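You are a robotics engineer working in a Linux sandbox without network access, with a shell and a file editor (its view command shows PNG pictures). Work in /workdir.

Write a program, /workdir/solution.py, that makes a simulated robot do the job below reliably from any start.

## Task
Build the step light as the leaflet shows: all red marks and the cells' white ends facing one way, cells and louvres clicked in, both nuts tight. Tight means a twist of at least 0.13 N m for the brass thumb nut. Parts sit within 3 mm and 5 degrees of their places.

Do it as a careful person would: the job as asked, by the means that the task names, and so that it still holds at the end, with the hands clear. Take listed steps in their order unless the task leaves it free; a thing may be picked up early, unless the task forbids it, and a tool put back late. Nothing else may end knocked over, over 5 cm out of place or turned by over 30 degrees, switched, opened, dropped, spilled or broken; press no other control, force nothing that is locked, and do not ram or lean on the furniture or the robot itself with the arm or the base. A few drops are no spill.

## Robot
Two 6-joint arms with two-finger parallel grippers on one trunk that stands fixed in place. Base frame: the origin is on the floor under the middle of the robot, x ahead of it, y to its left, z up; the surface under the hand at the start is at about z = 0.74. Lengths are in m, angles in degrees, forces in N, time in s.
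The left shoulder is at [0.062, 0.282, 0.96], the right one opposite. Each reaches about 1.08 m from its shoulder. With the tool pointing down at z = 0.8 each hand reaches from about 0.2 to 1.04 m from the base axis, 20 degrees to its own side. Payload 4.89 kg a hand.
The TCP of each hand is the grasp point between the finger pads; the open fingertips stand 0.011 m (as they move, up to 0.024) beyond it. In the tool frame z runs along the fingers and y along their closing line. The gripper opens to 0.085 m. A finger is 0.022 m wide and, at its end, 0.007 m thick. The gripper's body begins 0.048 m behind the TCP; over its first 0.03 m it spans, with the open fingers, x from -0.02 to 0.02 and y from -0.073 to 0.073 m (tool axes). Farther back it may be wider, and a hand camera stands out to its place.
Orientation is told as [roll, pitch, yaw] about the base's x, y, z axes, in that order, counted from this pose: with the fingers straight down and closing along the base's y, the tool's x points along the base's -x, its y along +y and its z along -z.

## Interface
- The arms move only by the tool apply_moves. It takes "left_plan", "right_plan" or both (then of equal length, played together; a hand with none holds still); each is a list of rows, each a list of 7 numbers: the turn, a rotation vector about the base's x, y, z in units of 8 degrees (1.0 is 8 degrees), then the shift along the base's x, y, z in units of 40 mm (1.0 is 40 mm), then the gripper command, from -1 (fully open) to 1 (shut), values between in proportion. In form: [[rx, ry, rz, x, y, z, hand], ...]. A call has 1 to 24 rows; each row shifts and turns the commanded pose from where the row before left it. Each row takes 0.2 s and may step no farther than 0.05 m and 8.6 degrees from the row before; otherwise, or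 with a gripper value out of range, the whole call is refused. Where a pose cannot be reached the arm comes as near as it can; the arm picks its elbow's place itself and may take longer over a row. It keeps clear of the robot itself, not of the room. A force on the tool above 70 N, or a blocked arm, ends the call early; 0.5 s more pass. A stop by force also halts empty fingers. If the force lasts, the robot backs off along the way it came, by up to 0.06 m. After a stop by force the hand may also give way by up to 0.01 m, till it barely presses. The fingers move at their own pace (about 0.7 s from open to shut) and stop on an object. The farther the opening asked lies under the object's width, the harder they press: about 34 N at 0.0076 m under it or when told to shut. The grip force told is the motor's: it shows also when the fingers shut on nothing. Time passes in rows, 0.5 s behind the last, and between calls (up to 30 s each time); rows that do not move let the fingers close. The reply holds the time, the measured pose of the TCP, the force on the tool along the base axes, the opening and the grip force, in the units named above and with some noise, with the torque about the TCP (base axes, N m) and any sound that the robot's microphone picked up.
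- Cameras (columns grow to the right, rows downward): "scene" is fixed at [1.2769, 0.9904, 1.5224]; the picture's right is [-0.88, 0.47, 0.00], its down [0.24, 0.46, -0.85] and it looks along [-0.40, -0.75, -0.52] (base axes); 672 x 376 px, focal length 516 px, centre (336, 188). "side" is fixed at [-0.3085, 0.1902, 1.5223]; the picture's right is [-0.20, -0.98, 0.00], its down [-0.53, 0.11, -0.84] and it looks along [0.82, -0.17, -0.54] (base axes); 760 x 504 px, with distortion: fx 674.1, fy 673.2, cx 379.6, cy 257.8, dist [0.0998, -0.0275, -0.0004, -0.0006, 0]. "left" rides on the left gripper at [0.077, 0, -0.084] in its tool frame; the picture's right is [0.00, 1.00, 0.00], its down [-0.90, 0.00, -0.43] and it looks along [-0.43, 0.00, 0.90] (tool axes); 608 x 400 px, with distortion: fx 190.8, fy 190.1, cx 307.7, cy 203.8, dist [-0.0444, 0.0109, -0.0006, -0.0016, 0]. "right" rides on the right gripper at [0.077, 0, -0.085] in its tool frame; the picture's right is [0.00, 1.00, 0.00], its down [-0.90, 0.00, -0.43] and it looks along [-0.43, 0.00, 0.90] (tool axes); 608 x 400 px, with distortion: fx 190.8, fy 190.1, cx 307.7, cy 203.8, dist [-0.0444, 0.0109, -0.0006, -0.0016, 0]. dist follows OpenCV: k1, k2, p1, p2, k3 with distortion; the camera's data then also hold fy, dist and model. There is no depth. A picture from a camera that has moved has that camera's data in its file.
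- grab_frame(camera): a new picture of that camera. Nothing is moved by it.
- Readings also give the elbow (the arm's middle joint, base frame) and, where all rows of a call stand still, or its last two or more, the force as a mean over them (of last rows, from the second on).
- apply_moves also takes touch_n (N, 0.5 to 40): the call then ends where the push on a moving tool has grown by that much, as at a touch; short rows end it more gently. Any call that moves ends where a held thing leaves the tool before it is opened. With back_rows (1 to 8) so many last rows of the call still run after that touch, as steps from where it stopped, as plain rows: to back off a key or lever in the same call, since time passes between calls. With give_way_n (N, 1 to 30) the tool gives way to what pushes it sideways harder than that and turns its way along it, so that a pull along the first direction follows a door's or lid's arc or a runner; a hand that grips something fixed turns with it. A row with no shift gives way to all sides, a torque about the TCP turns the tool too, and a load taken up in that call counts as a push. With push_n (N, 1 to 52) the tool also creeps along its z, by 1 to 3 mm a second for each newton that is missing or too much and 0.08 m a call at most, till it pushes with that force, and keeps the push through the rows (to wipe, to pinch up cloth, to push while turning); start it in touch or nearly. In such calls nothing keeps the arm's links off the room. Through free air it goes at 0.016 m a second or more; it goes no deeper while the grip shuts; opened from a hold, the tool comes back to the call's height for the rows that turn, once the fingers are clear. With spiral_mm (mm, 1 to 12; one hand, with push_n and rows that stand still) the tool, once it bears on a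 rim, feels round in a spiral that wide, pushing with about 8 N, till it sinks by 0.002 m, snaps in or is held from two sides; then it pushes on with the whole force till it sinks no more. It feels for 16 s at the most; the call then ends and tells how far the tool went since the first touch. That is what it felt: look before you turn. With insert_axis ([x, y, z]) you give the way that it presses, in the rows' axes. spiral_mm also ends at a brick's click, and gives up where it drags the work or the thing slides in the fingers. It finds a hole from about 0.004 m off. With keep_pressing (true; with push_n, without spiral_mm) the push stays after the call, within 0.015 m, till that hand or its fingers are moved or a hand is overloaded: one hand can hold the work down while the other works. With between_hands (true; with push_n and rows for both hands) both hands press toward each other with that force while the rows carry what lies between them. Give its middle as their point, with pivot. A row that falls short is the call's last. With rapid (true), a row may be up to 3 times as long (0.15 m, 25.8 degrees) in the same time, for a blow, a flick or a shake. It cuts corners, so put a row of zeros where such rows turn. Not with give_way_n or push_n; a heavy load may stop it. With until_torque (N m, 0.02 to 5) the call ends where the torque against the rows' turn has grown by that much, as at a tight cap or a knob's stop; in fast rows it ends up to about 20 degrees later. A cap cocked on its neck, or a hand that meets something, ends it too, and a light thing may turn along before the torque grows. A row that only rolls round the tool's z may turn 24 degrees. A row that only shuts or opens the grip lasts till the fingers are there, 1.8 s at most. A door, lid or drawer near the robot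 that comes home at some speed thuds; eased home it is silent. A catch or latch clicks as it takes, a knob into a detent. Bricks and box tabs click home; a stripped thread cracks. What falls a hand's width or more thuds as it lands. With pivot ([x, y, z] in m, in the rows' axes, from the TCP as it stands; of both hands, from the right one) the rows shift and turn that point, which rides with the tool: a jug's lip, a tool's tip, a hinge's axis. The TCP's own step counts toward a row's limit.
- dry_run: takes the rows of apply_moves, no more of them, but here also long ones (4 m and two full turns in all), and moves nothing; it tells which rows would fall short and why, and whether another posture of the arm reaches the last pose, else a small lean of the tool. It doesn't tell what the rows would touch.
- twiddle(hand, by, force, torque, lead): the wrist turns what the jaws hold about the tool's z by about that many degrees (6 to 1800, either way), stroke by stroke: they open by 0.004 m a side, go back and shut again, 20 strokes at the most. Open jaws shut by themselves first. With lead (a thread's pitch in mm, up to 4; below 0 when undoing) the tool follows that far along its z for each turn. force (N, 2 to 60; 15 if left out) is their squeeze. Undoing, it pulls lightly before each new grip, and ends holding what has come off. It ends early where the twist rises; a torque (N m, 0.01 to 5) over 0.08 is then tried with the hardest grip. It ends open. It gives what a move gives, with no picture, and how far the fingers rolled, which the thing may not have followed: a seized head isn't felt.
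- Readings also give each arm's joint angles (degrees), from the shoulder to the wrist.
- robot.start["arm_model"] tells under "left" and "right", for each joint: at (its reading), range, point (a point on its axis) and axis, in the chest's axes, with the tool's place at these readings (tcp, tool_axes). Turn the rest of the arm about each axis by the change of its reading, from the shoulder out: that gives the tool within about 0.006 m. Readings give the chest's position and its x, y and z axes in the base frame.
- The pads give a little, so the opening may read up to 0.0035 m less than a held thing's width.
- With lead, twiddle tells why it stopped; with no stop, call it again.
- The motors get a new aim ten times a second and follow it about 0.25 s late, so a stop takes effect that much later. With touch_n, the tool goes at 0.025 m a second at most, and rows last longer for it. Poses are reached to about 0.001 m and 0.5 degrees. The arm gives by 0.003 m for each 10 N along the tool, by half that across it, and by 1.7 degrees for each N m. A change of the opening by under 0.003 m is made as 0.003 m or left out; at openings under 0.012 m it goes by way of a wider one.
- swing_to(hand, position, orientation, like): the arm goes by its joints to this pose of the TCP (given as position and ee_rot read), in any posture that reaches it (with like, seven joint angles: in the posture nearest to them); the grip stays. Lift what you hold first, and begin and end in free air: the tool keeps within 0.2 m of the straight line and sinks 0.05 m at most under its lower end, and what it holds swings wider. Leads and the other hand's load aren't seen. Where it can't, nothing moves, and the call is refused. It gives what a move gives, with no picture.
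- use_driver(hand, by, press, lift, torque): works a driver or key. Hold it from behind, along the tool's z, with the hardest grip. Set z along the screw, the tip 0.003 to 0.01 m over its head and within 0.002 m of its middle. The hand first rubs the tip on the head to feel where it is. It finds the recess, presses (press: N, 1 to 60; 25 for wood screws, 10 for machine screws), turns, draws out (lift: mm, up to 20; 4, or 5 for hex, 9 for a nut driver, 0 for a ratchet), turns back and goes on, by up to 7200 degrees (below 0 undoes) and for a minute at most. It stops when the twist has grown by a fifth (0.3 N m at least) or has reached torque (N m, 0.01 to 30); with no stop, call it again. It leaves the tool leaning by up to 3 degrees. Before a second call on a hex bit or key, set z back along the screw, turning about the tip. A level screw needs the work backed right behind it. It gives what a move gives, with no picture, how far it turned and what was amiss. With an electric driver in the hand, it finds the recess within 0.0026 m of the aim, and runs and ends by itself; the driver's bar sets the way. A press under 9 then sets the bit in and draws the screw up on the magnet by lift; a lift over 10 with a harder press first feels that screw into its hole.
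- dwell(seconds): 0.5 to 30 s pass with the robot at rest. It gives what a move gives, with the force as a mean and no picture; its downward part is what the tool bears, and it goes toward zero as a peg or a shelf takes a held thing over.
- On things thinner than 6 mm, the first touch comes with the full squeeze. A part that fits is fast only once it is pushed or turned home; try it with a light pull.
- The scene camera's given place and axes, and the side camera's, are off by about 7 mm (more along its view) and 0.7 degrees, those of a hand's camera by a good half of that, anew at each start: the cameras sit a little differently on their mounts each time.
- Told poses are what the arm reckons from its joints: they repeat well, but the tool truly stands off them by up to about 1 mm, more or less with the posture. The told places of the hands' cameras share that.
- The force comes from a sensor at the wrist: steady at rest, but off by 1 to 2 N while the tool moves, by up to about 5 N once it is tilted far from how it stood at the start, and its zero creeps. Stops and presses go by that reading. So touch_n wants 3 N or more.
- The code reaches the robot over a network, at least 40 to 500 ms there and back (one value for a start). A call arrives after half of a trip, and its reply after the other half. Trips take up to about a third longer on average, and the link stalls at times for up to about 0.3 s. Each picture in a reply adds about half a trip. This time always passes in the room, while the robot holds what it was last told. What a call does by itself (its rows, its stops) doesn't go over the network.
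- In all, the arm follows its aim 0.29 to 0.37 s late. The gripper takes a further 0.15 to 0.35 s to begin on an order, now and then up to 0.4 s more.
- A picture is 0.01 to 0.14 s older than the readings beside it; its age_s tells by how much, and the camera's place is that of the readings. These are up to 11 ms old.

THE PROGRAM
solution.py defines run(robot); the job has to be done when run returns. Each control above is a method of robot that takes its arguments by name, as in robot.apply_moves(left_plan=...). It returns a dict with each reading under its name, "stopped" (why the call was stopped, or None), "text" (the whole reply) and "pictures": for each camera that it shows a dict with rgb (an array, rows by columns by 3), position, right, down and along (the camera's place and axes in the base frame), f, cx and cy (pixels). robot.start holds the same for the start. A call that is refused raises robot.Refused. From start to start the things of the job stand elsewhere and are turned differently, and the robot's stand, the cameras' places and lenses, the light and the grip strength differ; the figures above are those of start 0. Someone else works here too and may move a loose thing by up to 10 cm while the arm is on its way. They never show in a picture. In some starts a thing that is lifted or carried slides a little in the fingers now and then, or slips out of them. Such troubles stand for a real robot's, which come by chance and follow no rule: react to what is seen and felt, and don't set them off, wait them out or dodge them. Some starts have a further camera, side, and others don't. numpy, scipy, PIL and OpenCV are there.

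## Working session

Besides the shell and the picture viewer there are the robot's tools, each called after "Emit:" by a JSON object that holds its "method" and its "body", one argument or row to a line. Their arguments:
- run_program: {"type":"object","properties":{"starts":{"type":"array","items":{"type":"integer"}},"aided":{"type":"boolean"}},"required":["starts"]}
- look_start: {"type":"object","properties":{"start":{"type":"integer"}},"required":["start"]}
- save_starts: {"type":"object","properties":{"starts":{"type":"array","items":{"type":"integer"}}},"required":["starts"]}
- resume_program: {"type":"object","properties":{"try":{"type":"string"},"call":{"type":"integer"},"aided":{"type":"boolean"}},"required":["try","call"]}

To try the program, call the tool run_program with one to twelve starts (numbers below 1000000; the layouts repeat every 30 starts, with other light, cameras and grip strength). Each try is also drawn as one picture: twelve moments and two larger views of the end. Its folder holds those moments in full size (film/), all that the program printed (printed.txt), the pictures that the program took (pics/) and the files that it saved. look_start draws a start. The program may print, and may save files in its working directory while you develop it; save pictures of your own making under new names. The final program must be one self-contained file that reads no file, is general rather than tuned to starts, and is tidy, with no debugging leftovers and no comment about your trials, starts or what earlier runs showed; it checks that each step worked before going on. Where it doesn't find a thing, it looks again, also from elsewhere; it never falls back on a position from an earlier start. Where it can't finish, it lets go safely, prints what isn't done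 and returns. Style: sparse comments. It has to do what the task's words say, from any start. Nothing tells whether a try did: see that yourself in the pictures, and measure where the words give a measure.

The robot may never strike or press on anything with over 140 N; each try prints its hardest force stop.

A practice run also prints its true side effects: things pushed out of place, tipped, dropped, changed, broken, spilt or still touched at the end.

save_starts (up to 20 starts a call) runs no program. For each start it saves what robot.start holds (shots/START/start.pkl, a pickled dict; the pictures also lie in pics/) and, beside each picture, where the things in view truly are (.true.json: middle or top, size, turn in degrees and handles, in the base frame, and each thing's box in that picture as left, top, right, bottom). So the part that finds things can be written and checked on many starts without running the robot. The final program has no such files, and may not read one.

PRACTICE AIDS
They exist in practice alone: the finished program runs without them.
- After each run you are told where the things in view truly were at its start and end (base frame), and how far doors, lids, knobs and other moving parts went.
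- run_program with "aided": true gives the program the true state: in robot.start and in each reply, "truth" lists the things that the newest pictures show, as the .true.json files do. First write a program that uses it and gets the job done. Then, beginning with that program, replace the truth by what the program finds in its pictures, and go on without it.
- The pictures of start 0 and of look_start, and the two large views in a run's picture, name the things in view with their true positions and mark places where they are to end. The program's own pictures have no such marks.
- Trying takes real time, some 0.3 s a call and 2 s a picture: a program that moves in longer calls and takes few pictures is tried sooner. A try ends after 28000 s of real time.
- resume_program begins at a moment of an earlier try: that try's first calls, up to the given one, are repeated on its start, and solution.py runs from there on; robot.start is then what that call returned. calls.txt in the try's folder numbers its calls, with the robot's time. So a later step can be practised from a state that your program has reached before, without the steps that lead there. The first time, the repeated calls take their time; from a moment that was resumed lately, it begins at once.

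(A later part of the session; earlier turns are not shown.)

```bash
cd /workdir && cat src/40_parts.py src/60_table.py
```

```text
# Colour mixes that rise across an edge, going out of the named material.
OUT_OF_GREY, OUT_OF_GREEN, OUT_OF_RED = (1, 0, -1), (1, -1, 0), (-1, 1, 0)
OUT_OF_BLACK, OUT_OF_WHITE, OUT_OF_BRASS, INTO_HOLE = (0.4, 0.4, 0.4), (0.5, 0, -1.5), (-0.8, 0, 1.4), (-0.5, -0.5, -0.5)


def edge(a, b, outward, mix, spacing=3.0):
    """Samples along an edge; each row holds a point, the tangent, the way out and the colour mix."""
    a, b = np.array(a, float), np.array(b, float)
    length = np.linalg.norm(b - a)
    count = max(2, int(length / spacing))
    points = a + np.outer(np.linspace(0.8 / length, 1 - 0.8 / length, count), b - a)
    return np.c_[points, np.tile(np.r_[(b - a) / length, outward, mix], (count, 1))]


def polygon(corners, z, mix, spacing=3.0):
    """The edges of a level polygon; going round it anticlockwise, the way out is to the right."""
    pairs = zip(corners, corners[1:] + corners[:1])
    return np.vstack([edge((*a, z), (*b, z), (b[1] - a[1], a[0] - b[0], 0), mix, spacing) for a, b in pairs])


def oblong(x, y):
    return [(-x, -y), (x, -y), (x, y), (-x, y)]


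def hole(x, y, z, radius, mix=INTO_HOLE, count=12):
    c, s = np.cos(np.arange(count) * 2 * np.pi / count), np.sin(np.arange(count) * 2 * np.pi / count)
    zero = 0 * c
    return np.c_[x + radius * c, y + radius * s, z + zero, -s, c, zero, -c, -s, zero, np.tile(mix, (count, 1))]


def box_outline(b, eye, mix, spacing=3.0):
    """The edges of a box that lie on its silhouette."""
    rows = []
    for i, j, k in ((0, 1, 2), (1, 2, 0), (2, 0, 1)):
        for sj, sk in itertools.product((0, 1), repeat=2):
            facing = [(eye[axis] - b[s, axis]) * (2 * s - 1) > 0 for axis, s in ((j, sj), (k, sk))]
            if facing[0] != facing[1]:
                ends, outward = np.zeros((2, 3)), np.zeros(3)
                ends[:, i], ends[:, j], ends[:, k] = b[:, i], b[sj, j], b[sk, k]
                outward[[j, k]] = 2 * sj - 1, 2 * sk - 1
                rows.append(edge(*ends, outward, mix, spacing))
    return np.vstack(rows)


def drum_outline(start, end, radius, eye, mix, spacing=2.0, ends=("cap", "cap")):
    """The silhouette of a cylinder; each end is a cap, a seam on its surface or None."""
    start, end = np.array(start, float), np.array(end, float)
    axis = (end - start) / np.linalg.norm(end - start)
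    towards = eye - start - axis * ((eye - start) @ axis)
    distance = max(np.linalg.norm(towards), 1e-6)
    towards, rows = towards / distance, [np.zeros((0, 12))]
    across = np.cross(axis, towards)
    limit = np.arccos(min(1, radius / distance))
    if distance > radius:
        for s in (-1, 1):
            out = np.cos(limit) * towards + s * np.sin(limit) * across
            rows.append(edge(start + radius * out, end + radius * out, out, mix, spacing))
    for centre, way, style in ((start, -axis, ends[0]), (end, axis, ends[1])):
        for angle in np.arange(-np.pi, np.pi, spacing / radius):
            out = np.cos(angle) * towards + np.sin(angle) * across
            if style == "seam" and abs(angle) < limit - 0.3:
                rows.append(np.r_[centre + radius * out, np.cross(axis, out), way, mix])
            elif style == "cap" and (abs(angle) < limit) != ((eye - centre) @ way > 0):
                rows.append(np.r_[centre + radius * out, np.cross(axis, out), out + way, mix])
    return np.vstack(rows)


def housing_edges(eye):
    """The rim where it is grey and stands out against the table."""
    rows = box_outline(box(-112, 112, -29, 29, 0, 18), eye, OUT_OF_GREY)
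    return rows[(rows[:, 2] > 17.9) & ((rows[:, 0] < 91) | ((rows[:, 0] > 111.5) & (abs(rows[:, 1]) < 25)))]


def cover_edges(eye):
    s = np.sign(eye[0])
    return np.vstack([polygon(oblong(111.6, 28.6), 30, OUT_OF_GREY), hole(100.9 * s, 0, 30, 3.7, OUT_OF_GREY),
                      edge((70 * s, -14, 30), (70 * s, 14, 30), (-s, 0, 0), OUT_OF_GREY),
                      polygon([(74, -10.3), (86.8, 0), (74, 10.3)], 30, OUT_OF_RED)])


def overturned_cover_edges(eye):
    return np.vstack([box_outline(box(-112, 112, -29, 29, 5, 35), eye, OUT_OF_GREY), polygon(oblong(70, 14)[::-1], 6.5, OUT_OF_GREY)])


def plate_edges(thickness, mix):
    return lambda eye: box_outline(box(-93, 93, -18, 18, 0, thickness), eye, mix)


def reflector_edges(eye):
    return polygon(oblong(93, 18), 10, OUT_OF_WHITE)


def cell_edges(eye):
    return np.vstack([drum_outline((-25, 0, 7), (10.5, 0, 7), 7, eye, OUT_OF_GREEN, 1.5, ("cap", "seam")),
                      drum_outline((10.5, 0, 7), (23.3, 0, 7), 7, eye, OUT_OF_GREY, 1.5, (None, "cap"))])


def louvre_edges(eye, upright=True):
    rows = box_outline(box(-10, 10, -27, 27, 0, 10.5), eye, OUT_OF_BLACK, 1.5)
    rows = rows[(abs(rows[:, 1]) > 17) | (upright & (rows[:, 0] < -9) & (rows[:, 2] > 10))]
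    return np.vstack([rows, hole(0, -21.5, 10.5, 2.6), hole(0, 21.5, 10.5, 2.6)])


def standing_louvre_edges(eye):
    rows = box_outline(box(-5.25, 5.25, -27, 27, 0, 20), eye, OUT_OF_BLACK, 1.5)
    return rows[abs(rows[:, 1]) > 17]


def nut_edges(eye):
    return np.vstack([drum_outline((0, 0, 0), (0, 0, 12), 10.8, eye, OUT_OF_BRASS, 1.5), hole(0, 0, 12, 3.2)])


def standing_nut_edges(eye):
    return drum_outline((-6, 0, 11), (6, 0, 11), 10.8, eye, OUT_OF_BRASS, 1.5)


def spots(xs, ys, z):
    return np.array([(x, y, z) for x in xs for y in ys], float)


def fence(x, y, z, along=7, across=2):
    """Spots round an oblong."""
    return np.vstack([spots(np.linspace(-x + 6, x - 6, along), (-y, y), z),
                      spots((-x, x), np.linspace(-y / 2, y / 2, across), z)])


class Grip:
    """How a part is held: its width there, the fingertips' height over its underside, and how much higher will do."""

    def __init__(self, width, tips, leeway, shifts=(0,), lean=0, yaws=(0, 180)):
        self.width, self.tips, self.leeway, self.shifts, self.lean, self.yaws = width, tips, leeway, shifts, lean, yaws


class Kind:
    """A kind of thing. Its looks are groups of spots with the material that they show (or with "-", don't).

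    Its hints are rings of spots with the least share of a material; they tell where to search.
    It is put into the assembly with the first of its grips.
    """

    def __init__(self, name, size, looks=(), edges=None, grips=(), boxes=None, hints=None, period=360, lies_at=0.0, rolls=False):
        self.name, self.size, self.looks, self.edges, self.grips = name, np.array(size, float), looks, edges, grips
        self.period, self.lies_at, self.rolls, self.long = period, lies_at, rolls, size[0] > 100
        self.boxes = boxes or [box(-size[0] / 2, size[0] / 2, -size[1] / 2, size[1] / 2, 0, size[2])]
        self.hints = hints or [(name, circle(min(size[:2]) / 2.5, points[0, 2]), 0.34) for name, points in looks[:1]]
        self.part, self.aspects, self.back = self, [self], None

    def add_aspect(self, size, looks, edges, grips, tip=0, **more):
        """Adds a way that the part may lie after a fall. A small part is righted by tipping it so far about its y."""
        aspect = Kind(self.name, size, looks, edges, grips, period=180, **more)
        aspect.part = self
        aspect.tipped = pose(z=abs(pose(pitch=tip)[2, :3]) @ aspect.size / 2, pitch=tip) @ pose(z=-size[2] / 2)
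        self.aspects.append(aspect)

    def add_back(self, features):
        """Adds a plate's other side, which is plain where its face has features."""
        self.back, self.features = copy.copy(self), features

    def turns(self, T):
        """The poses in which the part looks the same."""
        return [T @ pose(yaw=yaw) for yaw in range(0, 360, self.period or 30)]

    def turned_like(self, T, other):
        return max(self.turns(T), key=lambda U: U[:3, 0] @ other[:3, 0])


def plate(name, thickness, material, edges, tips, leeway):
    looks = [(material, np.vstack([fence(88, 14, thickness, 9), spots((-72, -36, 0, 36, 72), (0,), thickness)])),
             ("-" + material, spots(np.linspace(-80, 80, 7), (-25, 25), thickness / 2)),
             ("-" + material, spots((-100, 100), (-10, 0, 10), thickness / 2)),
             (material, spots((-80, 80), (-10, 0, 10), thickness))]
    grips = [Grip(36, tips, leeway, shifts=(0, -20, 20, -36, 36), lean=20), Grip(36, tips, leeway, shifts=(-58, 58))]
    return Kind(name, (186, 36, thickness), looks, edges, grips, period=180, lies_at=10.0)


CLEARING = ("wood", circle(70, 0, 16), 0.27)
HOUSING = Kind("housing", (224, 58, 18),
               [("-wood", fence(108, 25, 14, 11)), ("wood", spots(np.linspace(-100, 100, 9), (-38, 38), 9)),
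                ("wood", spots((-122, 122), (-20, -10, 10, 20), 9)), ("grey", spots(np.linspace(-100, 80, 7), (-25, 25), 14)),
                ("red", np.vstack([spots((100,), (-20, -13, 13, 20), 4), spots((98, 106), (-27.5, 27.5), 18)]))],
               housing_edges, [Grip(58, 4, 5, shifts=(0, -20, 20))],
               boxes=[box(-112, 112, -29, 29, 0, 18), box(-92, 92, -10, 10, 0, 23)]
               + [box(s * x0, s * x1, -r, r, 0, z) for s in (-1, 1) for x0, x1, r, z in ((84, 107, 5.5, 44), (98, 104, 3, 58))],
               hints=[("-wood", circle(23, 14), 0.34), CLEARING])
COVER = Kind("cover", (224, 58, 30),
             [("grey", np.vstack([fence(107, 23, 30, 11), spots((-90, -80, 93), (-12, 12), 30)])),
              ("-grey", np.vstack([spots(np.linspace(-100, 100, 7), (-35, 35), 30), spots((-118, 118), (-15, 15), 30)])),
              ("-grey", spots((-36, 0, 36), (-9, 0, 9), 27)), ("red", spots((77, 80), (-2.5, 2.5), 30))],
             cover_edges, [Grip(58, 14, 7, shifts=(0, -15, 15, -30, 30), lean=15)],
             hints=[("grey", circle(23, 30), 0.34), CLEARING])
BOARD = plate("board", 2.0, "green", plate_edges(2, OUT_OF_GREEN), -5.0, 6.7)
REFLECTOR = plate("reflector", 10.0, "white", reflector_edges, -4.0, 10)
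LENS = plate("lens", 6.0, "blue", plate_edges(6, OUT_OF_GREY), -2.5, 6)
CELL = Kind("cell", (50, 14, 14),
            [("green", spots(np.linspace(-21, 8, 5), (-3.5, 0, 3.5), 9)), ("grey", spots((15, 18, 21), (-3, 0, 3), 9)),
             ("-green", fence(31, 11.5, 7, 6)), ("-grey", spots((15, 21), (-12, 12), 7))],
            cell_edges, [Grip(14, 2.5, 3), Grip(49, 2.5, 4, shifts=(0, -7, 7), yaws=(90, 270))], lies_at=6.0, rolls=True)
LOUVRE = Kind("louvre", (20, 54, 10.5),
              [("black", np.vstack([spots((-6, -1), (-22, -11, 0, 11, 22), 9), spots((6,), (-22, 22), 9)])),
               ("wood", np.vstack([spots((-17, 17), (-22, -8, 8, 22), 5), spots((-5, 5), (-34, 34), 5)])),
               ("red", spots((7.5,), (-11, -4, 4, 11), 4))],
              louvre_edges, [Grip(54, 2.0, 4), Grip(20, 1.5, 5, shifts=(-21, 21), yaws=(90, 270))])
NUT = Kind("nut", (22, 22, 12), [("brass", circle(7, 10)), ("-brass", circle(16.5, 6, 10)), ("wood", circle(21, 6, 10))],
           nut_edges, [Grip(22, 2.5, 4)], period=0)

BOARD.add_back(spots((-54, -18, 18, 54), (0,), 2))
COVER.add_aspect((224, 58, 35),
                 [("grey", np.vstack([fence(100, 21, 15, 11), spots((-90, -80, 80, 90), (-12, 12), 8)])),
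                  ("-grey", np.vstack([spots(np.linspace(-100, 100, 7), (-35, 35), 35), spots((-118, 118), (-15, 15), 35)])),
                  ("wood", spots((-36, 0, 36), (-6, 0, 6), 6)), ("-red", spots((-80, -77, 77, 80), (-2.5, 2.5), 30))],
                 overturned_cover_edges, [Grip(58, 19, 7, shifts=(0, -15, 15, -30, 30), lean=15)], hints=COVER.hints)
LOUVRE.add_aspect(LOUVRE.size,
                  [("black", spots((-6, 0, 6), (-22, -11, 0, 11, 22), 7)), LOUVRE.looks[1],
                   ("-red", spots((-7.5, 7.5), (-11, -4, 4, 11), 4))],
                  functools.partial(louvre_edges, upright=False), [Grip(54, 1.5, 4, (0, -4, 4), 50), LOUVRE.grips[1]], tip=80)
LOUVRE.add_aspect((10.5, 54, 20),
                  [("black", np.vstack([spots((-2.5, 2.5), (-24, -20, 20, 24), z) for z in (2, 18)])),
                   ("wood", np.vstack([spots((-14, 14), (-22, -8, 8, 22), 10), spots((0,), (-37, 37), 10)])),
                   ("-wood", spots((0,), (-12, -6, 0, 6, 12), 10))],
                  standing_louvre_edges, [Grip(54, 6, 5, (0, -4, 4), 35), Grip(10.5, 6, 6, (-21, 21), yaws=(90, 270))], tip=60)
NUT.add_aspect((12, 22, 22), [("brass", np.vstack([spots((-3, 3), (-6, 0, 6), z) for z in (5, 17)])),
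                              ("-brass", fence(14, 17, 11, 2)), ("wood", circle(24, 11, 10))],
               standing_nut_edges, [Grip(22, 3, 4, (0, -4, 4), 35), Grip(12, 6, 6, yaws=(90, 270))], tip=60, rolls=True)

CELL_REST = Kind("cell rest", (70, 120, 4))
PLATE_REST = Kind("plate rest", (130, 195, 10), boxes=[box(-65, 65, -97, 97, 0, 3)] + [box(x - 4, x + 4, -97, 97, 0, 9.5) for x in (-58, 58)])

# The leaflet's frame lies in the middle of its foot, with y towards where it leans.
LEAFLET_RUN, LEAFLET_TOP = 193.0, 265.0
SLOPE = np.array([0, LEAFLET_RUN, LEAFLET_TOP]) / LEAFLET_TOP


def on_leaflet(xs, heights):
    return np.array([(x, 0, 0) + z * SLOPE for x in xs for z in heights])


LEAFLET = Kind("leaflet", (420, LEAFLET_RUN, LEAFLET_TOP),
               [("paper", on_leaflet(np.linspace(-195, 195, 9), (7,))), ("wood", spots(np.linspace(-195, 195, 9), (-12,), 0)),
                ("paper", on_leaflet((-200, 200), (15, 45, 90, 150, 210))), ("-paper", on_leaflet((-224, 224), (8, 25, 45))),
                ("wood", on_leaflet((-224, 224), (4, 15))), ("-wood", on_leaflet((-140, 0, 140), (40, 100, 160, 220)))],
               boxes=[box(-215, 215, z * SLOPE[1] - 3, LEAFLET_RUN + 10, z, z + 15) for z in np.arange(0, LEAFLET_TOP, 15)],
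               hints=[("paper", circle(14, 7), 0.15), ("wood", circle(14, 0), 0.2)])


class Slot:
    """A part's place in the housing's frame.

    The part may first touch at mouth above its seat; stopped lower than inside, it has found its way in.
    """

    def __init__(self, kind, x, z, mouth, inside, clicks=False):
        self.kind, self.pose, self.mouth, self.inside, self.clicks = kind, pose(x, 0, z), mouth, inside, clicks


SLOTS = ([Slot(CELL, x, 8.0, 16, 17.5, clicks=True) for x in (-57, 0, 57)]
         + [Slot(BOARD, 0, 24.1, 20, 4), Slot(REFLECTOR, 0, 27.3, 17, 5), Slot(LENS, 0, 37.3, 7, 4), Slot(COVER, 0, 18.0, 14, 2.5)]
         + [Slot(LOUVRE, x, 48.0, 5, 2.8, clicks=True) for x in (-54, -18, 18, 54)]
         + [Slot(NUT, x, 48.0, 10, 7.7) for x in (-101, 101)])
BARE = Slot(HOUSING, 0, 0, 0, 0)


class Thing:
    def __init__(self, kind, T):
        self.kind, self.pose, self.in_hand = kind, T, None
        self.lost = self.strayed = self.shaken = self.doubted = False
        self.misses = []

    def on_rails(self):
        return self.kind.lies_at > 8 and abs(self.pose[2, 3] - TABLE - self.kind.lies_at) < 1.5 and tilt_of(self.pose) < 2


class Relief:
    """How high the solids stand, on a grid of 2 mm."""

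    def __init__(self, solids, margin):
        self.height = np.full((1000, 750), TABLE - 1, np.float32)
        blocks = [apply(T, corners(piece)) for T, boxes in solids for b in grown(boxes, (margin, margin, 0))
                  for piece in ([b] if T[2, 2] > 0.9999 else diced(b, 12))]
        for block in sorted(blocks, key=lambda points: points[:, 2].max()):
            cv2.fillConvexPoly(self.height, cv2.convexHull(self.cells(block)), float(block[:, 2].max()))

    @staticmethod
    def cells(points):
        return np.rint(points[:, :2] / 2 + [0, 500]).astype(np.int32).clip(0, [749, 999])

    def depth(self, points):
        """How deep the deepest of the points lies in a solid."""
        column, row = self.cells(points).T
        return (self.height[row, column] - points[:, 2]).max()

    def clear(self, points):
        return self.depth(points) < 0


class Table:
    """What is known of the table: the things on it, and the slots that are filled."""

    def __init__(self):
        self.things, self.filled, self.overview = [], [], []
        self.housing, self.play = None, np.eye(4)

    def add(self, kind, T):
        self.things.append(Thing(kind, T))
        return self.things[-1]

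    def all_of(self, kind):
        return [thing for thing in self.things if thing.kind.part is kind]

    def goal(self, slot):
        rides = slot is self.top() or slot.kind is LOUVRE
        return self.housing.pose @ (self.play if rides else np.eye(4)) @ slot.pose

    def solids(self, *without):
        standing = [thing for thing in self.things if thing not in without and thing.in_hand is None and not thing.lost]
        built = self.filled if self.housing in standing else []
        return [(thing.pose, thing.kind.boxes) for thing in standing] + [(self.goal(slot), slot.kind.boxes) for slot in built]

    def beside(self, thing):
        """The solids that may hide a part from close by."""
        return [(T, boxes) for T, boxes in self.solids(thing, *self.all_of(LEAFLET)) if apart(T, thing.pose) < 230]

    def relief(self, *without, margin=2.5):
        return Relief(self.solids(*without), margin)

    def sightings(self, kind, shots, z, centre=None, radius=380, least=0.3):
        """Where the pictures show the kind, as (likeness, pose), the surest first."""
        leaflets = [(thing.pose, LEAFLET.boxes) for thing in self.all_of(LEAFLET)]
        found = []
        for shot in shots:
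            eye = shot.camera[:3, 3]
            middle = (eye + 200 * shot.camera[:3, 2])[:2] if centre is None else centre
            found += [f for f in search(kind, [shot], middle, radius, z, 6, least) if not blocked(eye, f[1][None, :3, 3], leaflets)[0]]
        found.sort(key=lambda f: -f[0])
        merged = []
        while found:
            score, T = found[0]
            same = [f for f in found if apart(f[1], T) < 22]
            found = [f for f in found if apart(f[1], T) >= 22]
            T[:2, 3] = np.mean([U[:2, 3] for other, U in same if other > score - 0.15], axis=0)
            merged.append((score + 0.2 * sum(f[0] for f in same[1:3]), T))
        return sorted(merged, key=lambda f: -f[0])

    def free_places(self, thing):
        """Poses on the bare table with room round the part, the nearest first."""
        x, y = [g.ravel() for g in np.meshgrid(np.arange(350, 950, 25.0), np.arange(-600, 601, 25.0))]
        yaws = yaw_of(thing.pose) + np.array(sorted(range(-165, 181, 15), key=abs))
        length, width = thing.kind.size[:2] / 2 + 24
        ground = lattice(box(-length, length, -width, width, 0, 0), 18)
        bare = np.hstack([share("wood", ground, self.overview, placings(x, y, TABLE, [yaw])) for yaw in yaws]) > 0.93
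        relief = self.relief(thing)
        cost = np.hypot(x - thing.pose[0, 3], y - thing.pose[1, 3])[:, None] + abs(yaws - yaws[0])
        for i, k in sorted(np.argwhere(bare), key=lambda index: cost[tuple(index)]):
            T = pose(x[i], y[i], TABLE, yaws[k])
            if relief.clear(apply(T, ground)):
                yield T

    def slides(self, thing):
        """For each way that a part can be drawn, the shifts along it and the poses in which it would then lie."""
        T, relief, rails = thing.pose, self.relief(thing), inv(self.all_of(PLATE_REST)[0].pose)
        length, width = thing.kind.size[:2] / 2
        underside = lattice(box(-length, length, -width, width, 1.5, 1.5), 10)
        touching = max(0, relief.depth(apply(T, underside))) if tilt_of(T) > 2 else 0
        for angle in (90, 270, 0, 180, 45, 135, 225, 315):
            stops = []
            for shift in np.outer(np.arange(12, 150, 12), pose(yaw=yaw_of(T) + angle)[:3, 0]):
                U = shifted(T, *shift)
                if relief.depth(apply(U, underside)) > touching or (thing.on_rails() and (abs((rails @ U)[:2, 3]) > [25, 80]).any()):
                    break
                U = U if thing.on_rails() else levelled(U, TABLE)
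                if relief.clear(apply(U, underside)):
                    stops.append((shift, U))
            yield stops

    def measure(self, thing, shots):
        """The pose in which the pictures show a loose part near where it should be, if they do."""
        kind, T, solids = thing.kind, thing.pose, self.beside(thing)
        if thing.shaken:
            fits = [fit_askew(kind, U, shots, solids) for U in (settle(kind, shots, T)[1], T)]
        else:
            found = [U for _, U in search(kind, shots, T[:2, 3], 20, T[2, 3], least=0.3)]
            fits = [Fit(kind, kind.turned_like(U, T), shots, ON_TABLE, solids, sweep=(3, 3, 0, 0, 0, 4)) for U in found]
        fit = max(fits, key=lambda fit: fit.support, default=None)
        if not fit or fit.support < 0.4:
            return None
        return fit.pose if kind.period else fit.pose @ pose(yaw=yaw_of(T) - yaw_of(fit.pose))

    def top(self):
        """The slot of the part by which the assembly is seen best."""
        return next((slot for slot in self.filled[::-1] if slot.kind in (REFLECTOR, LENS, COVER)), BARE)

    def posts(self):
        return self.housing.pose, HOUSING.boxes[2:]

    def register(self, shots):
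        """Measures where the assembly stands; returns how far off its ends may be, if it was seen where expected."""
        top = self.top()
        above = [(self.goal(slot), grown(slot.kind.boxes, (2, 2, 0))) for slot in self.filled if slot.pose[2, 3] > top.pose[2, 3] + 20]
        others = self.solids(self.housing, *self.all_of(LEAFLET))
        fit = Fit(top.kind, self.goal(top), shots, ON_TABLE, [*others, *above, self.posts()], sweep=(4, 4, 0, 0, 0, 2))
        if fit.support < 0.5:
            return np.inf
        doubt = np.linalg.norm(fit.error[[0, 1, 5]] * [1, 1, np.radians(100)])
        if doubt < 0.8:
            self.housing.pose = fit.pose @ inv(self.play @ top.pose)
        return doubt

    def seated(self, slot, shots):
        """Whether the pictures show the part in its slot."""
        T = self.goal(slot)
        if not slot.kind.long:
            return share(*slot.kind.looks[0], shots, T) > 0.5
        fit = Fit(slot.kind, T, shots, (3, 3, 3, 0.01, 3, 4), [self.posts()], sweep=(4, 4, 0, 0, 0, 2))
        ends = apply(inv(T) @ fit.pose, spots((-93, 93), (0,), 0))
        return fit.support > 0.5 and abs(ends[:, 2]).max() < 0.45 * slot.mouth

    def note_play(self, shots):
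        """Measures from above how the part just put on lies within its play on the pins or studs."""
        slot, self.play = self.filled[-1], np.eye(4)
        if slot.kind is not COVER:
            rim = Fit(HOUSING, self.housing.pose, shots, ON_TABLE, [(self.goal(slot), grown(slot.kind.boxes, 2))], sweep=(4, 4, 0, 0, 0, 2))
            if rim.support > 0.6:
                self.housing.pose = rim.pose
        if slot is self.top():
            before = self.housing.pose
            self.register(shots)
            change = untwist(inv(before) @ self.housing.pose)
            self.play = pose(*change[:2].clip(-0.6, 0.6), 0, change[5].clip(-0.35, 0.35))
            self.housing.pose = self.housing.pose @ inv(self.play)
```

```bash
cd /workdir && cat src/30_shot.py src/50_see.py src/70_plan.py
```

```text
PLAN_FOCAL, PLAN_HALF = 190.0, 380


def camera_pose(picture):
    return frame([picture["right"], picture["down"], picture["along"]], 1000 * np.array(picture["position"]))


def blocked(eye, points, solids, slack=1.0):
    """Which of the points lie behind one of the solids, each a pose and its boxes."""
    hidden = np.zeros(len(points), bool)
    for T, boxes in solids:
        back = inv(T)
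        start = apply(back, eye)
        rays = (apply(back, points) - start).astype(np.float32)
        stop = 1 - slack / np.linalg.norm(rays, axis=1)
        slope = 1 / np.where(rays == 0, np.float32(1e-9), rays).T
        for low, high in boxes:
            a = (low - start).astype(np.float32)[:, None] * slope
            b = (high - start).astype(np.float32)[:, None] * slope
            enter, leave = np.minimum(a, b).max(0), np.maximum(a, b).min(0)
            hidden |= (enter < leave) & (enter < stop) & (leave > 0)
    return hidden


def grown(boxes, by):
    return [b + np.outer([-1, 1], by) for b in boxes]


class Shot:
    """A picture of a hand's camera, with its colours taken relative to the table's wood."""

    def __init__(self, picture, hand):
        self.hand, self.opening = hand, hand.opening
        self.tool = camera_pose(picture) @ inv(hand.mount)
        self.tool[:3, 3] = hand.at[:3, 3]
        self.focal = np.array([picture["f"], picture.get("fy", picture["f"])])
        self.centre = np.array([picture["cx"], picture["cy"]]) - 0.5
        self.dist = picture.get("dist", np.zeros(5))
        rgb = picture["rgb"].astype(np.float32)
        logs = np.log(cv2.GaussianBlur(rgb, (0, 0), 0.7) + 5)
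        tone = np.dstack([logs[..., 0] - logs[..., 1], logs[..., 2] - logs[..., 1], logs.mean(2)])
        warmth = tone[..., 0] - tone[..., 1]
        wood = (warmth > 0.35) & (tone[..., 0] > 0.03) & (tone[..., 2] > 3.7)
        usual = np.median(tone[wood], axis=0) if wood.sum() > 500 else np.float32([0.2, -0.33, 4.7])
        local = usual
        for blur in (16, 7):
            wood = (abs(tone - local) < [0.05, 0.09, 0.7]).all(2) & (abs(tone - usual) < [0.07, 0.13, 1.0]).all(2)
            sums = np.dstack([tone * wood[..., None], wood]).astype(np.float32)
            sums = cv2.resize(sums, None, fx=0.25, fy=0.25, interpolation=cv2.INTER_AREA)
            sums = cv2.resize(cv2.GaussianBlur(sums, (0, 0), blur), tone.shape[1::-1])
            local = (sums[..., :3] + 0.03 * local) / (sums[..., 3:] + 0.03)
        self.tone = (tone - local).astype(np.float32)
        gain = np.exp([0.2 - usual[0], 0.0, -0.33 - usual[1]]) * 120 / np.exp(usual[2])
        self.rgb = rgb * gain.astype(np.float32)
        self.masked = [(self.tool @ hand.load.in_hand, hand.load.kind)] if hand.load else []
        self.plan_view = None

    @property
    def camera(self):
        return self.tool @ self.hand.mount @ self.hand.lens_fix

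    def project(self, points, camera=None):
        q = apply(inv(self.camera if camera is None else camera), points)
        x, y = np.clip(q[:, :2].T / np.maximum(q[:, 2], 1e-3), -2.5, 2.5)
        k1, k2, p1, p2, k3 = self.dist
        r2 = x * x + y * y
        bulge = 1 + r2 * (k1 + r2 * (k2 + r2 * k3))
        u = x * bulge + 2 * p1 * x * y + p2 * (r2 + 2 * x * x)
        v = y * bulge + p1 * (r2 + 2 * y * y) + 2 * p2 * x * y
        return np.c_[u, v] * self.focal + self.centre

    def sees(self, points, solids=(), margin=2.0):
        pixels = self.project(points)
        rows, columns = self.rgb.shape[:2]
        inside = (pixels > 4).all(1) & (pixels < [columns - 5, rows - 50]).all(1)
        own = (self.tool, grown(gripper_boxes(self.opening), margin))
        inside[inside] = ~blocked(self.camera[:3, 3], points[inside], [own, *solids])
        return inside

    def materials(self):
        """The picture redrawn as from straight above: a map for each material, and one of what is seen."""
        if self.plan_view is None:
            hidden = np.zeros(self.rgb.shape[:2], np.uint8)
            for T, boxes in [(self.tool, gripper_boxes(self.opening))] + [(U, kind.boxes) for U, kind in self.masked]:
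                for b in grown(boxes, 3):
                    cv2.fillConvexPoly(hidden, cv2.convexHull(self.project(apply(T, corners(b))).astype(np.int32)), 1)
            hidden[[0, 1, -2, -1]] = hidden[:, [0, 1, -2, -1]] = hidden[-55:] = 1
            lens = np.array([[self.focal[0], 0, self.centre[0]], [0, self.focal[1], self.centre[1]], [0, 0, 1]])
            upright = np.array([[PLAN_FOCAL, 0, PLAN_HALF], [0, PLAN_FOCAL, PLAN_HALF], [0, 0, 1.0]])
            turn = np.diag([1.0, -1.0, -1.0]) @ self.camera[:3, :3]
            size = (2 * PLAN_HALF + 1,) * 2
            pixels = np.dstack(cv2.initUndistortRectifyMap(lens, np.array(self.dist), turn, upright, size, cv2.CV_32F))
            pixels = np.nan_to_num(pixels).clip(-9, 9999)
            seen = 1 - sample(hidden, pixels, cv2.INTER_NEAREST).astype(np.float32)
            seen[[0, -1]] = seen[:, [0, -1]] = 0
            maps = dict(materials_of(sample(self.tone, pixels)), seen=1.0)
            self.plan_view = {name: (255 * m * seen).astype(np.uint8) for name, m in maps.items()}
        return self.plan_view

    def plan_index(self, x, y, z):
        eye = self.camera[:3, 3]
        scale = np.float32(PLAN_FOCAL / np.maximum(eye[2] - z, 20))
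        column = ((x - np.float32(eye[0])) * scale + (PLAN_HALF + 0.5)).astype(np.int32).clip(0, 2 * PLAN_HALF)
        row = ((np.float32(eye[1]) - y) * scale + (PLAN_HALF + 0.5)).astype(np.int32).clip(0, 2 * PLAN_HALF)
        return row * (2 * PLAN_HALF + 1) + column


def ramp(value, zero, one):
    return np.clip((value - zero) / (one - zero), 0, 1)


def materials_of(tone):
    red, blue, light = np.moveaxis(tone, -1, 0)
    wood = ramp(abs(red), 0.13, 0.06) * ramp(abs(blue), 0.2, 0.1)
    grey = ramp(abs(red + 0.18), 0.2, 0.1) * ramp(abs(blue - 0.29), 0.22, 0.11)
    return dict(wood=wood * ramp(light, -1.1, -0.7), grey=grey,
                white=grey * ramp(light, -0.25, 0.1),
                paper=ramp(abs(red + 0.15), 0.14, 0.08) * ramp(blue, 0.08, 0.16) * ramp(light, -0.6, -0.25),
                black=ramp(light, 0.1, -0.35) * ramp(blue, 0.03, 0.17) * ramp(red, -0.5, -0.35),
                green=ramp(red, -0.22, -0.38) * ramp(blue, 0.32, 0.2),
                blue=ramp(red, -0.22, -0.36) * ramp(blue, 0.3, 0.42),
                red=ramp(red, 0.03, 0.25) * ramp(blue, -0.05, 0.08),
                brass=ramp(blue, -0.15, -0.35) * ramp(abs(red - 0.05), 0.3, 0.2))


def sample(image, pixels, how=cv2.INTER_LINEAR):
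    pixels = pixels.astype(np.float32)
    return cv2.remap(image, pixels[..., 0], pixels[..., 1], how, borderMode=cv2.BORDER_REPLICATE)


def share(material, points, shots, poses):
    """How many of the spots show the material, from 0 to 1, for each of the poses."""
    x, y, z = np.moveaxis(np.float32(poses[..., :3, :]) @ np.float32(np.c_[points, np.ones(len(points))].T), -2, 0)
    found = seen = 0.0
    for shot in shots:
        index = shot.plan_index(x, y, z)
        found = found + shot.materials()[material.lstrip("-")].ravel()[index].sum(-1, np.float32) / 255
        seen = seen + shot.materials()["seen"].ravel()[index].sum(-1, np.float32) / 255
    if material[0] == "-":
        found = seen - found
    doubt = 0.35 * np.maximum(len(points) - seen, 0)
    return (found + 0.3 * doubt) / (seen + doubt)


def placings(x, y, z, yaws):
    """Level poses for each place (rows) and yaw (columns)."""
    poses = np.tile(np.float32(twist(np.outer(yaws, [0, 0, 0, 0, 0, 1]))), (len(x), 1, 1, 1))
    poses[..., 0, 3], poses[..., 1, 3], poses[..., 2, 3] = x[:, None], y[:, None], z
    return poses


def likeness(kind, shots, poses, clutter=0.0):
    """How well the pictures fit the part in each pose. With clutter, what lies round it counts for less."""
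    score = 1.0
    for k, (material, points) in enumerate(kind.looks):
        floor = clutter if k and (material == "wood" or material[0] == "-") else 0.0
        score = score * (floor + (1 - floor) * share(material, points, shots, poses)) ** (0.5 if material == "red" else 1)
    return score ** (3 / len(kind.looks))


def search(kind, shots, centre, radius, z, most=1, least=0.3, clutter=0.0):
    """The likeliest level poses of the kind within the radius, as (likeness, pose), the best first."""
    step = max(2.0, min(kind.size[:2].min() / 6, 12))
    x, y = [g.ravel() + c for g, c in zip(np.meshgrid(*[np.arange(-radius, radius + 1, step)] * 2), centre)]
    keep = np.hypot(x - centre[0], y - centre[1]) <= radius
    for material, points, enough in kind.hints:
        keep[keep] = share(material, points, shots, placings(x[keep], y[keep], z, [0]))[:, 0] > enough
    x, y = x[keep], y[keep]
    turn = min(12.0, np.degrees(2.5 * step / kind.size[:2].max()))
    yaws = np.arange(0, max(kind.period, 1), turn)
    if not len(x):
        return []
    scores = np.vstack([likeness(kind, shots, placings(x[k:k + 400], y[k:k + 400], z, yaws), clutter) for k in range(0, len(x), 400)])
    best, found = scores.max(1), []
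    for _ in range(most + 2):
        i = best.argmax()
        if best[i] < 0.5 * least:
            break
        fx, fy = [g.ravel() + c for g, c in zip(np.meshgrid(*[np.linspace(-step, step, 7)] * 2), (x[i], y[i]))]
        fine_yaws = yaws[scores[i].argmax()] + (np.linspace(-turn, turn, 9) if kind.period else np.zeros(1))
        fine = likeness(kind, shots, placings(fx, fy, z, fine_yaws), clutter)
        weight = np.maximum(fine - 0.93 * fine.max(), 1e-12)
        weight /= weight.sum()
        if fine.max() >= least:
            found.append((fine.max(), pose(weight.sum(1) @ fx, weight.sum(1) @ fy, z, weight.sum(0) @ fine_yaws)))
        best[np.hypot(x - x[i], y - y[i]) < max(kind.size[:2].min(), kind.size[:2].max() / 2)] = 0
    return sorted(found, key=lambda f: -f[0])[:most]


def settle(kind, shots, T):
    """The likeliest pose near a guess, at any height and slant, as (likeness, pose)."""
    middle, random = pose(z=kind.size[2] / 2), np.random.default_rng(0)
    mean, spread = np.zeros(6), np.diag(np.square([6, 6, 6, 0.01 if kind.rolls else 12, 12, 8]))
    for _ in range(14):
        tries = random.multivariate_normal(mean, spread, 600)
        poses = T @ middle @ twist(tries) @ inv(middle)
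        scores = likeness(kind, shots, poses, 0.5) * poses[:, 2, 2] * (poses[:, 2, 3] > TABLE - 2)
        best = tries[scores.argsort()[-70:]]
        mean, spread = best.mean(0), 0.4 * spread + 0.6 * np.cov(best.T)
    return np.sort(scores)[-70], T @ middle @ twist(mean) @ inv(middle)


def search_askew(kind, shots, centre, radius):
    """Where pictures from different sides show the kind, however it has fallen, as (likeness, pose), the best first."""
    rough = [f for z in range(0, 55, 6) for f in search(kind, shots, centre, radius, TABLE + z, 5, 0.15, 0.5)]
    found = []
    for _, T in sorted(rough, key=lambda f: -f[0]):
        if len(found) < 8 and all(apart(T, U) > 16 for _, U in found):
            found.append(settle(kind, shots, T))
    return sorted(found, key=lambda f: -f[0])


def side_shown(plate, shots, T):
    """The plate or its back, whichever the pictures show."""
    material, plain = plate.looks[0]
    return plate.back if share(material, plate.features, shots, T) > 0.6 * share(material, plain, shots, T) else plate


class EdgeView:
    """A part's edges as one picture should show them, and the picture's gradients across them."""

    def __init__(self, kind, T, shot, solids, span):
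        self.shot = shot
        rows = kind.edges(apply(inv(T), shot.camera[:3, 3]))
        masked = [(U, grown(other.boxes, 1.5)) for U, other in shot.masked if other is not kind]
        rows = rows[shot.sees(apply(T, rows[:, :3]), [(T, kind.boxes[1:]), *solids, *masked])]
        self.points, self.count = rows[:, :3], len(rows)
        if not self.count:
            return
        self.pixels = shot.project(apply(T, self.points))
        along = shot.project(apply(T, self.points + 0.1 * rows[:, 3:6])) - self.pixels
        along /= np.linalg.norm(along, axis=1, keepdims=True) + 1e-9
        outward = shot.project(apply(T, self.points + 0.01 * rows[:, 6:9])) - self.pixels
        self.normal = along[:, ::-1] * [1, -1]
        self.normal *= np.where((self.normal * outward).sum(1) < 0, -1, 1)[:, None]
        steps = np.arange(-span - 0.75, span + 0.76, 0.25)
        across = self.pixels[:, None] + steps[:, None] * self.normal[:, None]
        colours = sum(sample(shot.rgb, across + k * along[:, None], cv2.INTER_CUBIC) for k in (-1, 0, 1)) / 3
        profile = np.einsum("nsc,nc->ns", colours, rows[:, 9:12])
        self.rise = cv2.GaussianBlur(profile[:, 6:] - profile[:, :-6], (0, 1), 1.2)
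        self.steps = steps[3:-3]

    def offsets(self, T, camera=None):
        """How far each sample would lie from where it was laid, along its normal."""
        return ((self.shot.project(apply(T, self.points), camera) - self.pixels) * self.normal).sum(1)

    def slopes(self, T):
        return np.stack([(self.offsets(T @ twist(0.01 * e)) - self.offsets(T)) / 0.01 for e in np.eye(6)], 1)

    def camera_slopes(self, T):
        return np.stack([(self.offsets(T, self.shot.camera @ twist(0.01 * e)) - self.offsets(T)) / 0.01 for e in np.eye(6)], 1)

    def match(self, width):
        """The offset of the edge found for each sample, and its weight."""
        rise, i = self.rise, np.arange(self.count)
        peak = (rise[:, 1:-1] >= rise[:, :-2]) & (rise[:, 1:-1] > rise[:, 2:])
        k = 1 + (peak * np.maximum(rise, 0)[:, 1:-1] * np.exp(-0.5 * (self.steps[1:-1] / width) ** 2)).argmax(1)
        a, b, c = rise[i, k - 1], rise[i, k], rise[i, k + 1]
        offset = self.steps[k] + 0.25 * np.clip(0.5 * (a - c) / np.minimum(a - 2 * b + c, -1e-6), -1, 1)
        return offset, ramp(b, 3, 14) * peak[i, k - 1]


class Fit:
    """A part's pose from its edges. Spread is how far the guess may be off in each of the part's six freedoms."""

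    def __init__(self, kind, guess, shots, spread, solids=(), sweep=None):
        self.pose, self.support, self.count, self.error = guess, 0.0, 0, np.array(spread, float)
        lay = lambda span: [v for v in (EdgeView(kind, self.pose, s, solids, span) for s in shots) if v.count]
        if sweep is not None:
            self.sweep(lay(16), sweep)
        stiffness, fringe = np.diag(1 / np.r_[spread, 0.15] ** 2), 0.0
        for width in (2.5, 1.8, 1.2, 1.0, 0.8, 0.8):
            self.views = lay(np.ceil(2 * width))
            if not self.views:
                return
            slopes = np.vstack([np.c_[v.slopes(self.pose), np.ones(v.count)] for v in self.views])
            offset, strength = np.hstack([v.match(width) for v in self.views])
            state = np.r_[untwist(inv(guess) @ self.pose), 0.0]
            change = np.r_[np.zeros(6), fringe]
            for _ in range(4):
                miss = offset - slopes @ change
                weight = strength / (1 + (miss / (0.45 * width)) ** 2) / 0.5 ** 2
                normal = slopes.T @ (slopes * weight[:, None]) + stiffness
                change = np.linalg.solve(normal, slopes.T @ (weight * offset) - stiffness @ state)
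            self.pose, fringe = self.pose @ twist(change[:6]), change[6]
        self.count = len(miss)
        self.support = float(np.mean((abs(miss) < 0.8) * np.sqrt(strength)))
        self.error = np.sqrt(np.diag(np.linalg.inv(normal)))[:6]

    def sweep(self, views, ranges):
        """Tries a grid of poses round the guess and keeps the one whose edges rise most."""
        if not views:
            return
        slopes = np.vstack([v.slopes(self.pose) for v in views])
        rise = np.vstack([np.sqrt(ramp(v.rise, 3, 40)) for v in views])
        counts = np.clip(np.ceil(np.array(ranges) * np.percentile(abs(slopes), 90, axis=0)), 0, 10).astype(int)
        grid = np.array(list(itertools.product(*[np.linspace(-r, r, 2 * n + 1) if n else [0] for r, n in zip(ranges, counts)])))
        index = lambda slope: np.rint((grid @ slope - views[0].steps[0]) * 4).astype(int)
        total = sum(profile.take(index(slope), mode="clip") for profile, slope in zip(rise, slopes))
        self.pose = self.pose @ twist(grid[total.argmax()])


ON_TABLE = (3.0, 3.0, 0.01, 0.01, 0.01, 4.0)
CALIBRATION_VIEWS = [pose(20, 0, 100), pose(60, 0, 170), pose(30, 60, 95), pose(10, -50, 95, pitch=-20),
                     pose(0, 70, 100, yaw=90), pose(0, -70, 100, yaw=-90)]


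def fit_askew(kind, guess, shots, solids):
    """Fits a part in all its freedoms, and lays it level where that fits as well."""
    spread = (3.0, 3.0, 3.0, 0.01 if kind.rolls else 5.0, 5.0, 4.0)
    fit = Fit(kind, guess, shots, spread, solids, sweep=(2, 2, 3, 0, 0, 2))
    heights = apply(fit.pose, corners(kind.boxes[0])[::2])[:, 2]
    middle = max(TABLE, heights.mean())
    z = min((TABLE, TABLE + kind.lies_at), key=lambda z: abs(middle - z))
    level = Fit(kind, levelled(fit.pose, z), shots, ON_TABLE, solids)
    flat = np.ptp(heights) < 2.0 or middle < TABLE + 0.8
    if (flat and abs(middle - z) < 1.2) or (abs(heights - z).max() < 7 and level.support > fit.support - 0.06):
        return level
    return Fit(kind, levelled(fit.pose, middle), shots, ON_TABLE, solids) if flat else fit


def adjust(hand, kind, guess, shots, solids):
    """Shifts the hand's camera and a part together until the pictures agree; returns the part's pose."""
    T, fringe = guess, 0.0
    stiffness = np.diag(1 / np.array([30, 30, 0.01, 0.01, 0.01, 30, 4, 4, 5, 0.6, 0.6, 0.6, 0.15]) ** 2)
    loose = (4.0, 4.0, 4.0, 0.6, 0.6, 4.0)
    seen = [Fit(kind, near, [shot], loose, solids, sweep=(5, 5, 7, 0, 0, 2))
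            for shot in shots for _, near in search(kind, [shot], T[:2, 3], 25, TABLE, least=0.1) or [(0, T)]]
    targets = [(view, view.offsets(fit.pose)) for fit in seen if fit.support > 0.5 for view in fit.views]
    for width in (None, None, 1.2, 1.0, 0.8, 0.8) if len(targets) > 3 else ():
        if width:
            views = [v for v in (EdgeView(kind, T, shot, solids, 3) for shot in shots) if v.count]
            offset, strength = np.hstack([v.match(width) for v in views])
        else:
            views = [view for view, _ in targets]
            offset = np.hstack([found - view.offsets(T) for view, found in targets])
            strength = np.ones(len(offset))
        slopes = np.vstack([np.c_[v.slopes(T), v.camera_slopes(T), np.ones(v.count)] for v in views])
        state = np.r_[untwist(inv(guess) @ T), untwist(hand.lens_fix), 0.0]
        change = np.r_[np.zeros(12), fringe]
        for _ in range(6):
            miss = offset - slopes @ change
            weight = strength / (1 + (miss / (0.45 * (width or 3))) ** 2) / 0.5 ** 2
            normal = slopes.T @ (slopes * weight[:, None]) + stiffness
            change = np.linalg.solve(normal, slopes.T @ (weight * offset) - stiffness @ state)
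        T, hand.lens_fix, fringe = T @ twist(change[:6]), hand.lens_fix @ twist(change[6:12]), change[12]
    return T


def calibrate(hand, thing, T, shots, solids):
    """Finds how the hand's camera truly sits, and where a part lies, if each of the pictures bears that out."""
    for _ in range(4):
        T = adjust(hand, thing.kind, T, shots, solids)
        views = [v for v in (EdgeView(thing.kind, T, shot, solids, 3) for shot in shots) if v.count > 30]
        supports = [np.mean((abs(offset) < 1.2) * np.sqrt(strength)) for offset, strength in (v.match(1.0) for v in views)]
        if len(views) > 3 and min(supports) > 0.65:
            hand.calibrated, thing.pose = True, T
            return
    hand.lens_fix = np.eye(4)


STEEPEST, TAKER_PITCH = 35, 50


class Way:
    """A way to take a part: hand, grip and opening, the part's pose as it is counted, and the hand's pose in its frame."""

    def __init__(self, cost, hand, grip, opening, T, hold):
        self.cost, self.hand, self.grip, self.opening, self.pose, self.hold = cost, hand, grip, opening, T, hold


def hold_of(grip, pitch, shift, yaw):
    """A pose of the hand in the part's frame. A leaning pad grips near its low corner."""
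    sine = np.sin(np.radians(pitch))
    tips = grip.tips + (11 - 12 * abs(sine)) * abs(sine)
    return pose(yaw=yaw) @ pose(shift, 0, tips, pitch=pitch) @ pose(-12 * sine, 0, fingertip(grip.width))


@functools.lru_cache(maxsize=None)
def holds(grip, lean):
    """The holds of a grip, each with how awkward it is."""
    return [(abs(pitch) + abs(shift) / 3, hold_of(grip, pitch, shift, yaw))
            for pitch, shift, yaw in itertools.product(range(-lean, lean + 1, 5), grip.shifts, grip.yaws)]


def within_reach(hand, G, spare=6):
    return hand.reaches(G, spare) and hand.reaches(shifted(G, z=HEADROOM), spare)


def fits(hand, G, opening, relief, spare=6):
    return within_reach(hand, G, spare) and relief.clear(hand.body(G, opening))


def unrolled(kind, T):
    """In the frame of a rolled part, a frame that is up to 20 degrees nearer level and as low as its low edge."""
    middle = pose(z=kind.size[2] / 2)
    S = middle @ pose(roll=-np.clip(np.degrees(np.arctan2(T[2, 1], T[2, 2])), -20, 20)) @ inv(middle)
    return S @ pose(z=apply(inv(S), corners(kind.boxes[0]))[:, 2].min())


def ways_to_take(hand, thing, T, grip, relief, loosely=False):
    """The ways to take a part that lies at T. Taken loosely, it is only fit to be laid down elsewhere."""
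    found, away = [], apart(hand.aim, hand.home) < 20
    for U, (cost, hold) in itertools.product(thing.kind.turns(T), holds(grip, STEEPEST if loosely else grip.lean)):
        for extra, hold in [(0, hold)] + ([(4, unrolled(thing.kind, U) @ hold)] if loosely and abs(U[2, 1]) > 0.1 else []):
            G = U @ hold
            if not within_reach(hand, G) or any(apart(G, M) < 12 and abs(G[:3, 1] @ M[:3, 1]) > 0.99 for M in thing.misses):
                continue
            beneath = relief.depth(hand.body(G, grip.width))
            for opening in (grip.width + 16, grip.width + 7):
                beside = relief.depth(hand.body(G, opening)) + fingertip(grip.width) - fingertip(opening)
                lift = max(0, beside + 1.2, beneath + 1.2)
                if lift < grip.leeway:
                    stretch, roll, _ = hand.posture(G)
                    extra += abs(roll) / 40 + max(0, stretch - 770) / 15 + 4 * away + 2 * lift + grip.width + 16 - opening
                    found.append(Way(cost + extra, hand, grip, opening, U, shifted(hold, z=lift if beneath > beside + 1 else 0)))
                    break
    return found


def best_way(ways, goal, relief):
    """The easiest of the ways by which the part can also be put at the goal."""
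    ways = sorted(ways, key=lambda way: way.cost + abs(way.hand.posture(goal @ way.hold)[1]) / 40)
    return next((way for way in ways if fits(way.hand, goal @ way.hold, way.grip.width + 10, relief, 12)), None)


def meeting(giver, taker, relief):
    """Where two hands lean towards each other to pass a long part over: their poses, and the part's other side up."""
    thing = giver.load
    lean = (180 - TAKER_PITCH + lean_and_yaw(thing.in_hand)[0][1]) / 2
    shift = -thing.in_hand[0, 3]
    for x, y in itertools.product((600, 520, 680), (0, -80, 80)):
        G = pose(x, y, 960, -90 * giver.side, -lean)
        P = G @ thing.in_hand @ pose(z=thing.kind.size[2], roll=180)
        H = P @ hold_of(thing.kind.part.grips[0], TAKER_PITCH, shift - np.copysign(60, shift), 0 if P[2, 0] > 0 else 180)
        if all(fits(hand, T @ pose(z=back), WIDE_OPEN, relief) for hand, T in ((giver, G), (taker, H)) for back in (0, 70)):
            return G, H, P
    raise Trouble("there is no room to turn a part over")


def pressing_pose(hand, start, end, relief):
    """A pose in which the shut fingers' tip touches the start, and from which it can go on to the end."""
    axis = np.cross([0, 0, 1], hand.inward(pose(*start)))
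    facing = np.degrees(np.arctan2(*-hand.inward(pose(*start))[1::-1]))
    for lean, turn in itertools.product(range(0, 50, 5), (0, 90, -90, 160, -160, 135, -135)):
        G = twist(np.r_[0, 0, 0, lean * axis]) @ pose(yaw=facing + turn)
        tip = apply(G, corners(box(-11, 11, -7, 7, -24, -24)))
        lowest = tip[tip[:, 2] < tip[:, 2].min() + 1.5]
        G[:3, 3] = start - np.r_[lowest[:, :2].mean(0), lowest[:, 2].min()]
        if all(fits(hand, shifted(G, *k * (end - start) + [0, 0, 2]), 0, relief, 3) for k in np.linspace(0, 1, 4)):
            return G
    return None


def nudges():
    """Offsets for the tries at a slot: first where it is seen, then also round about."""
    for k in itertools.count():
        yield pose(*pose(yaw=137.5 * k)[:2, 0] * (0.7 if k > 1 and k % 4 else 0))
```

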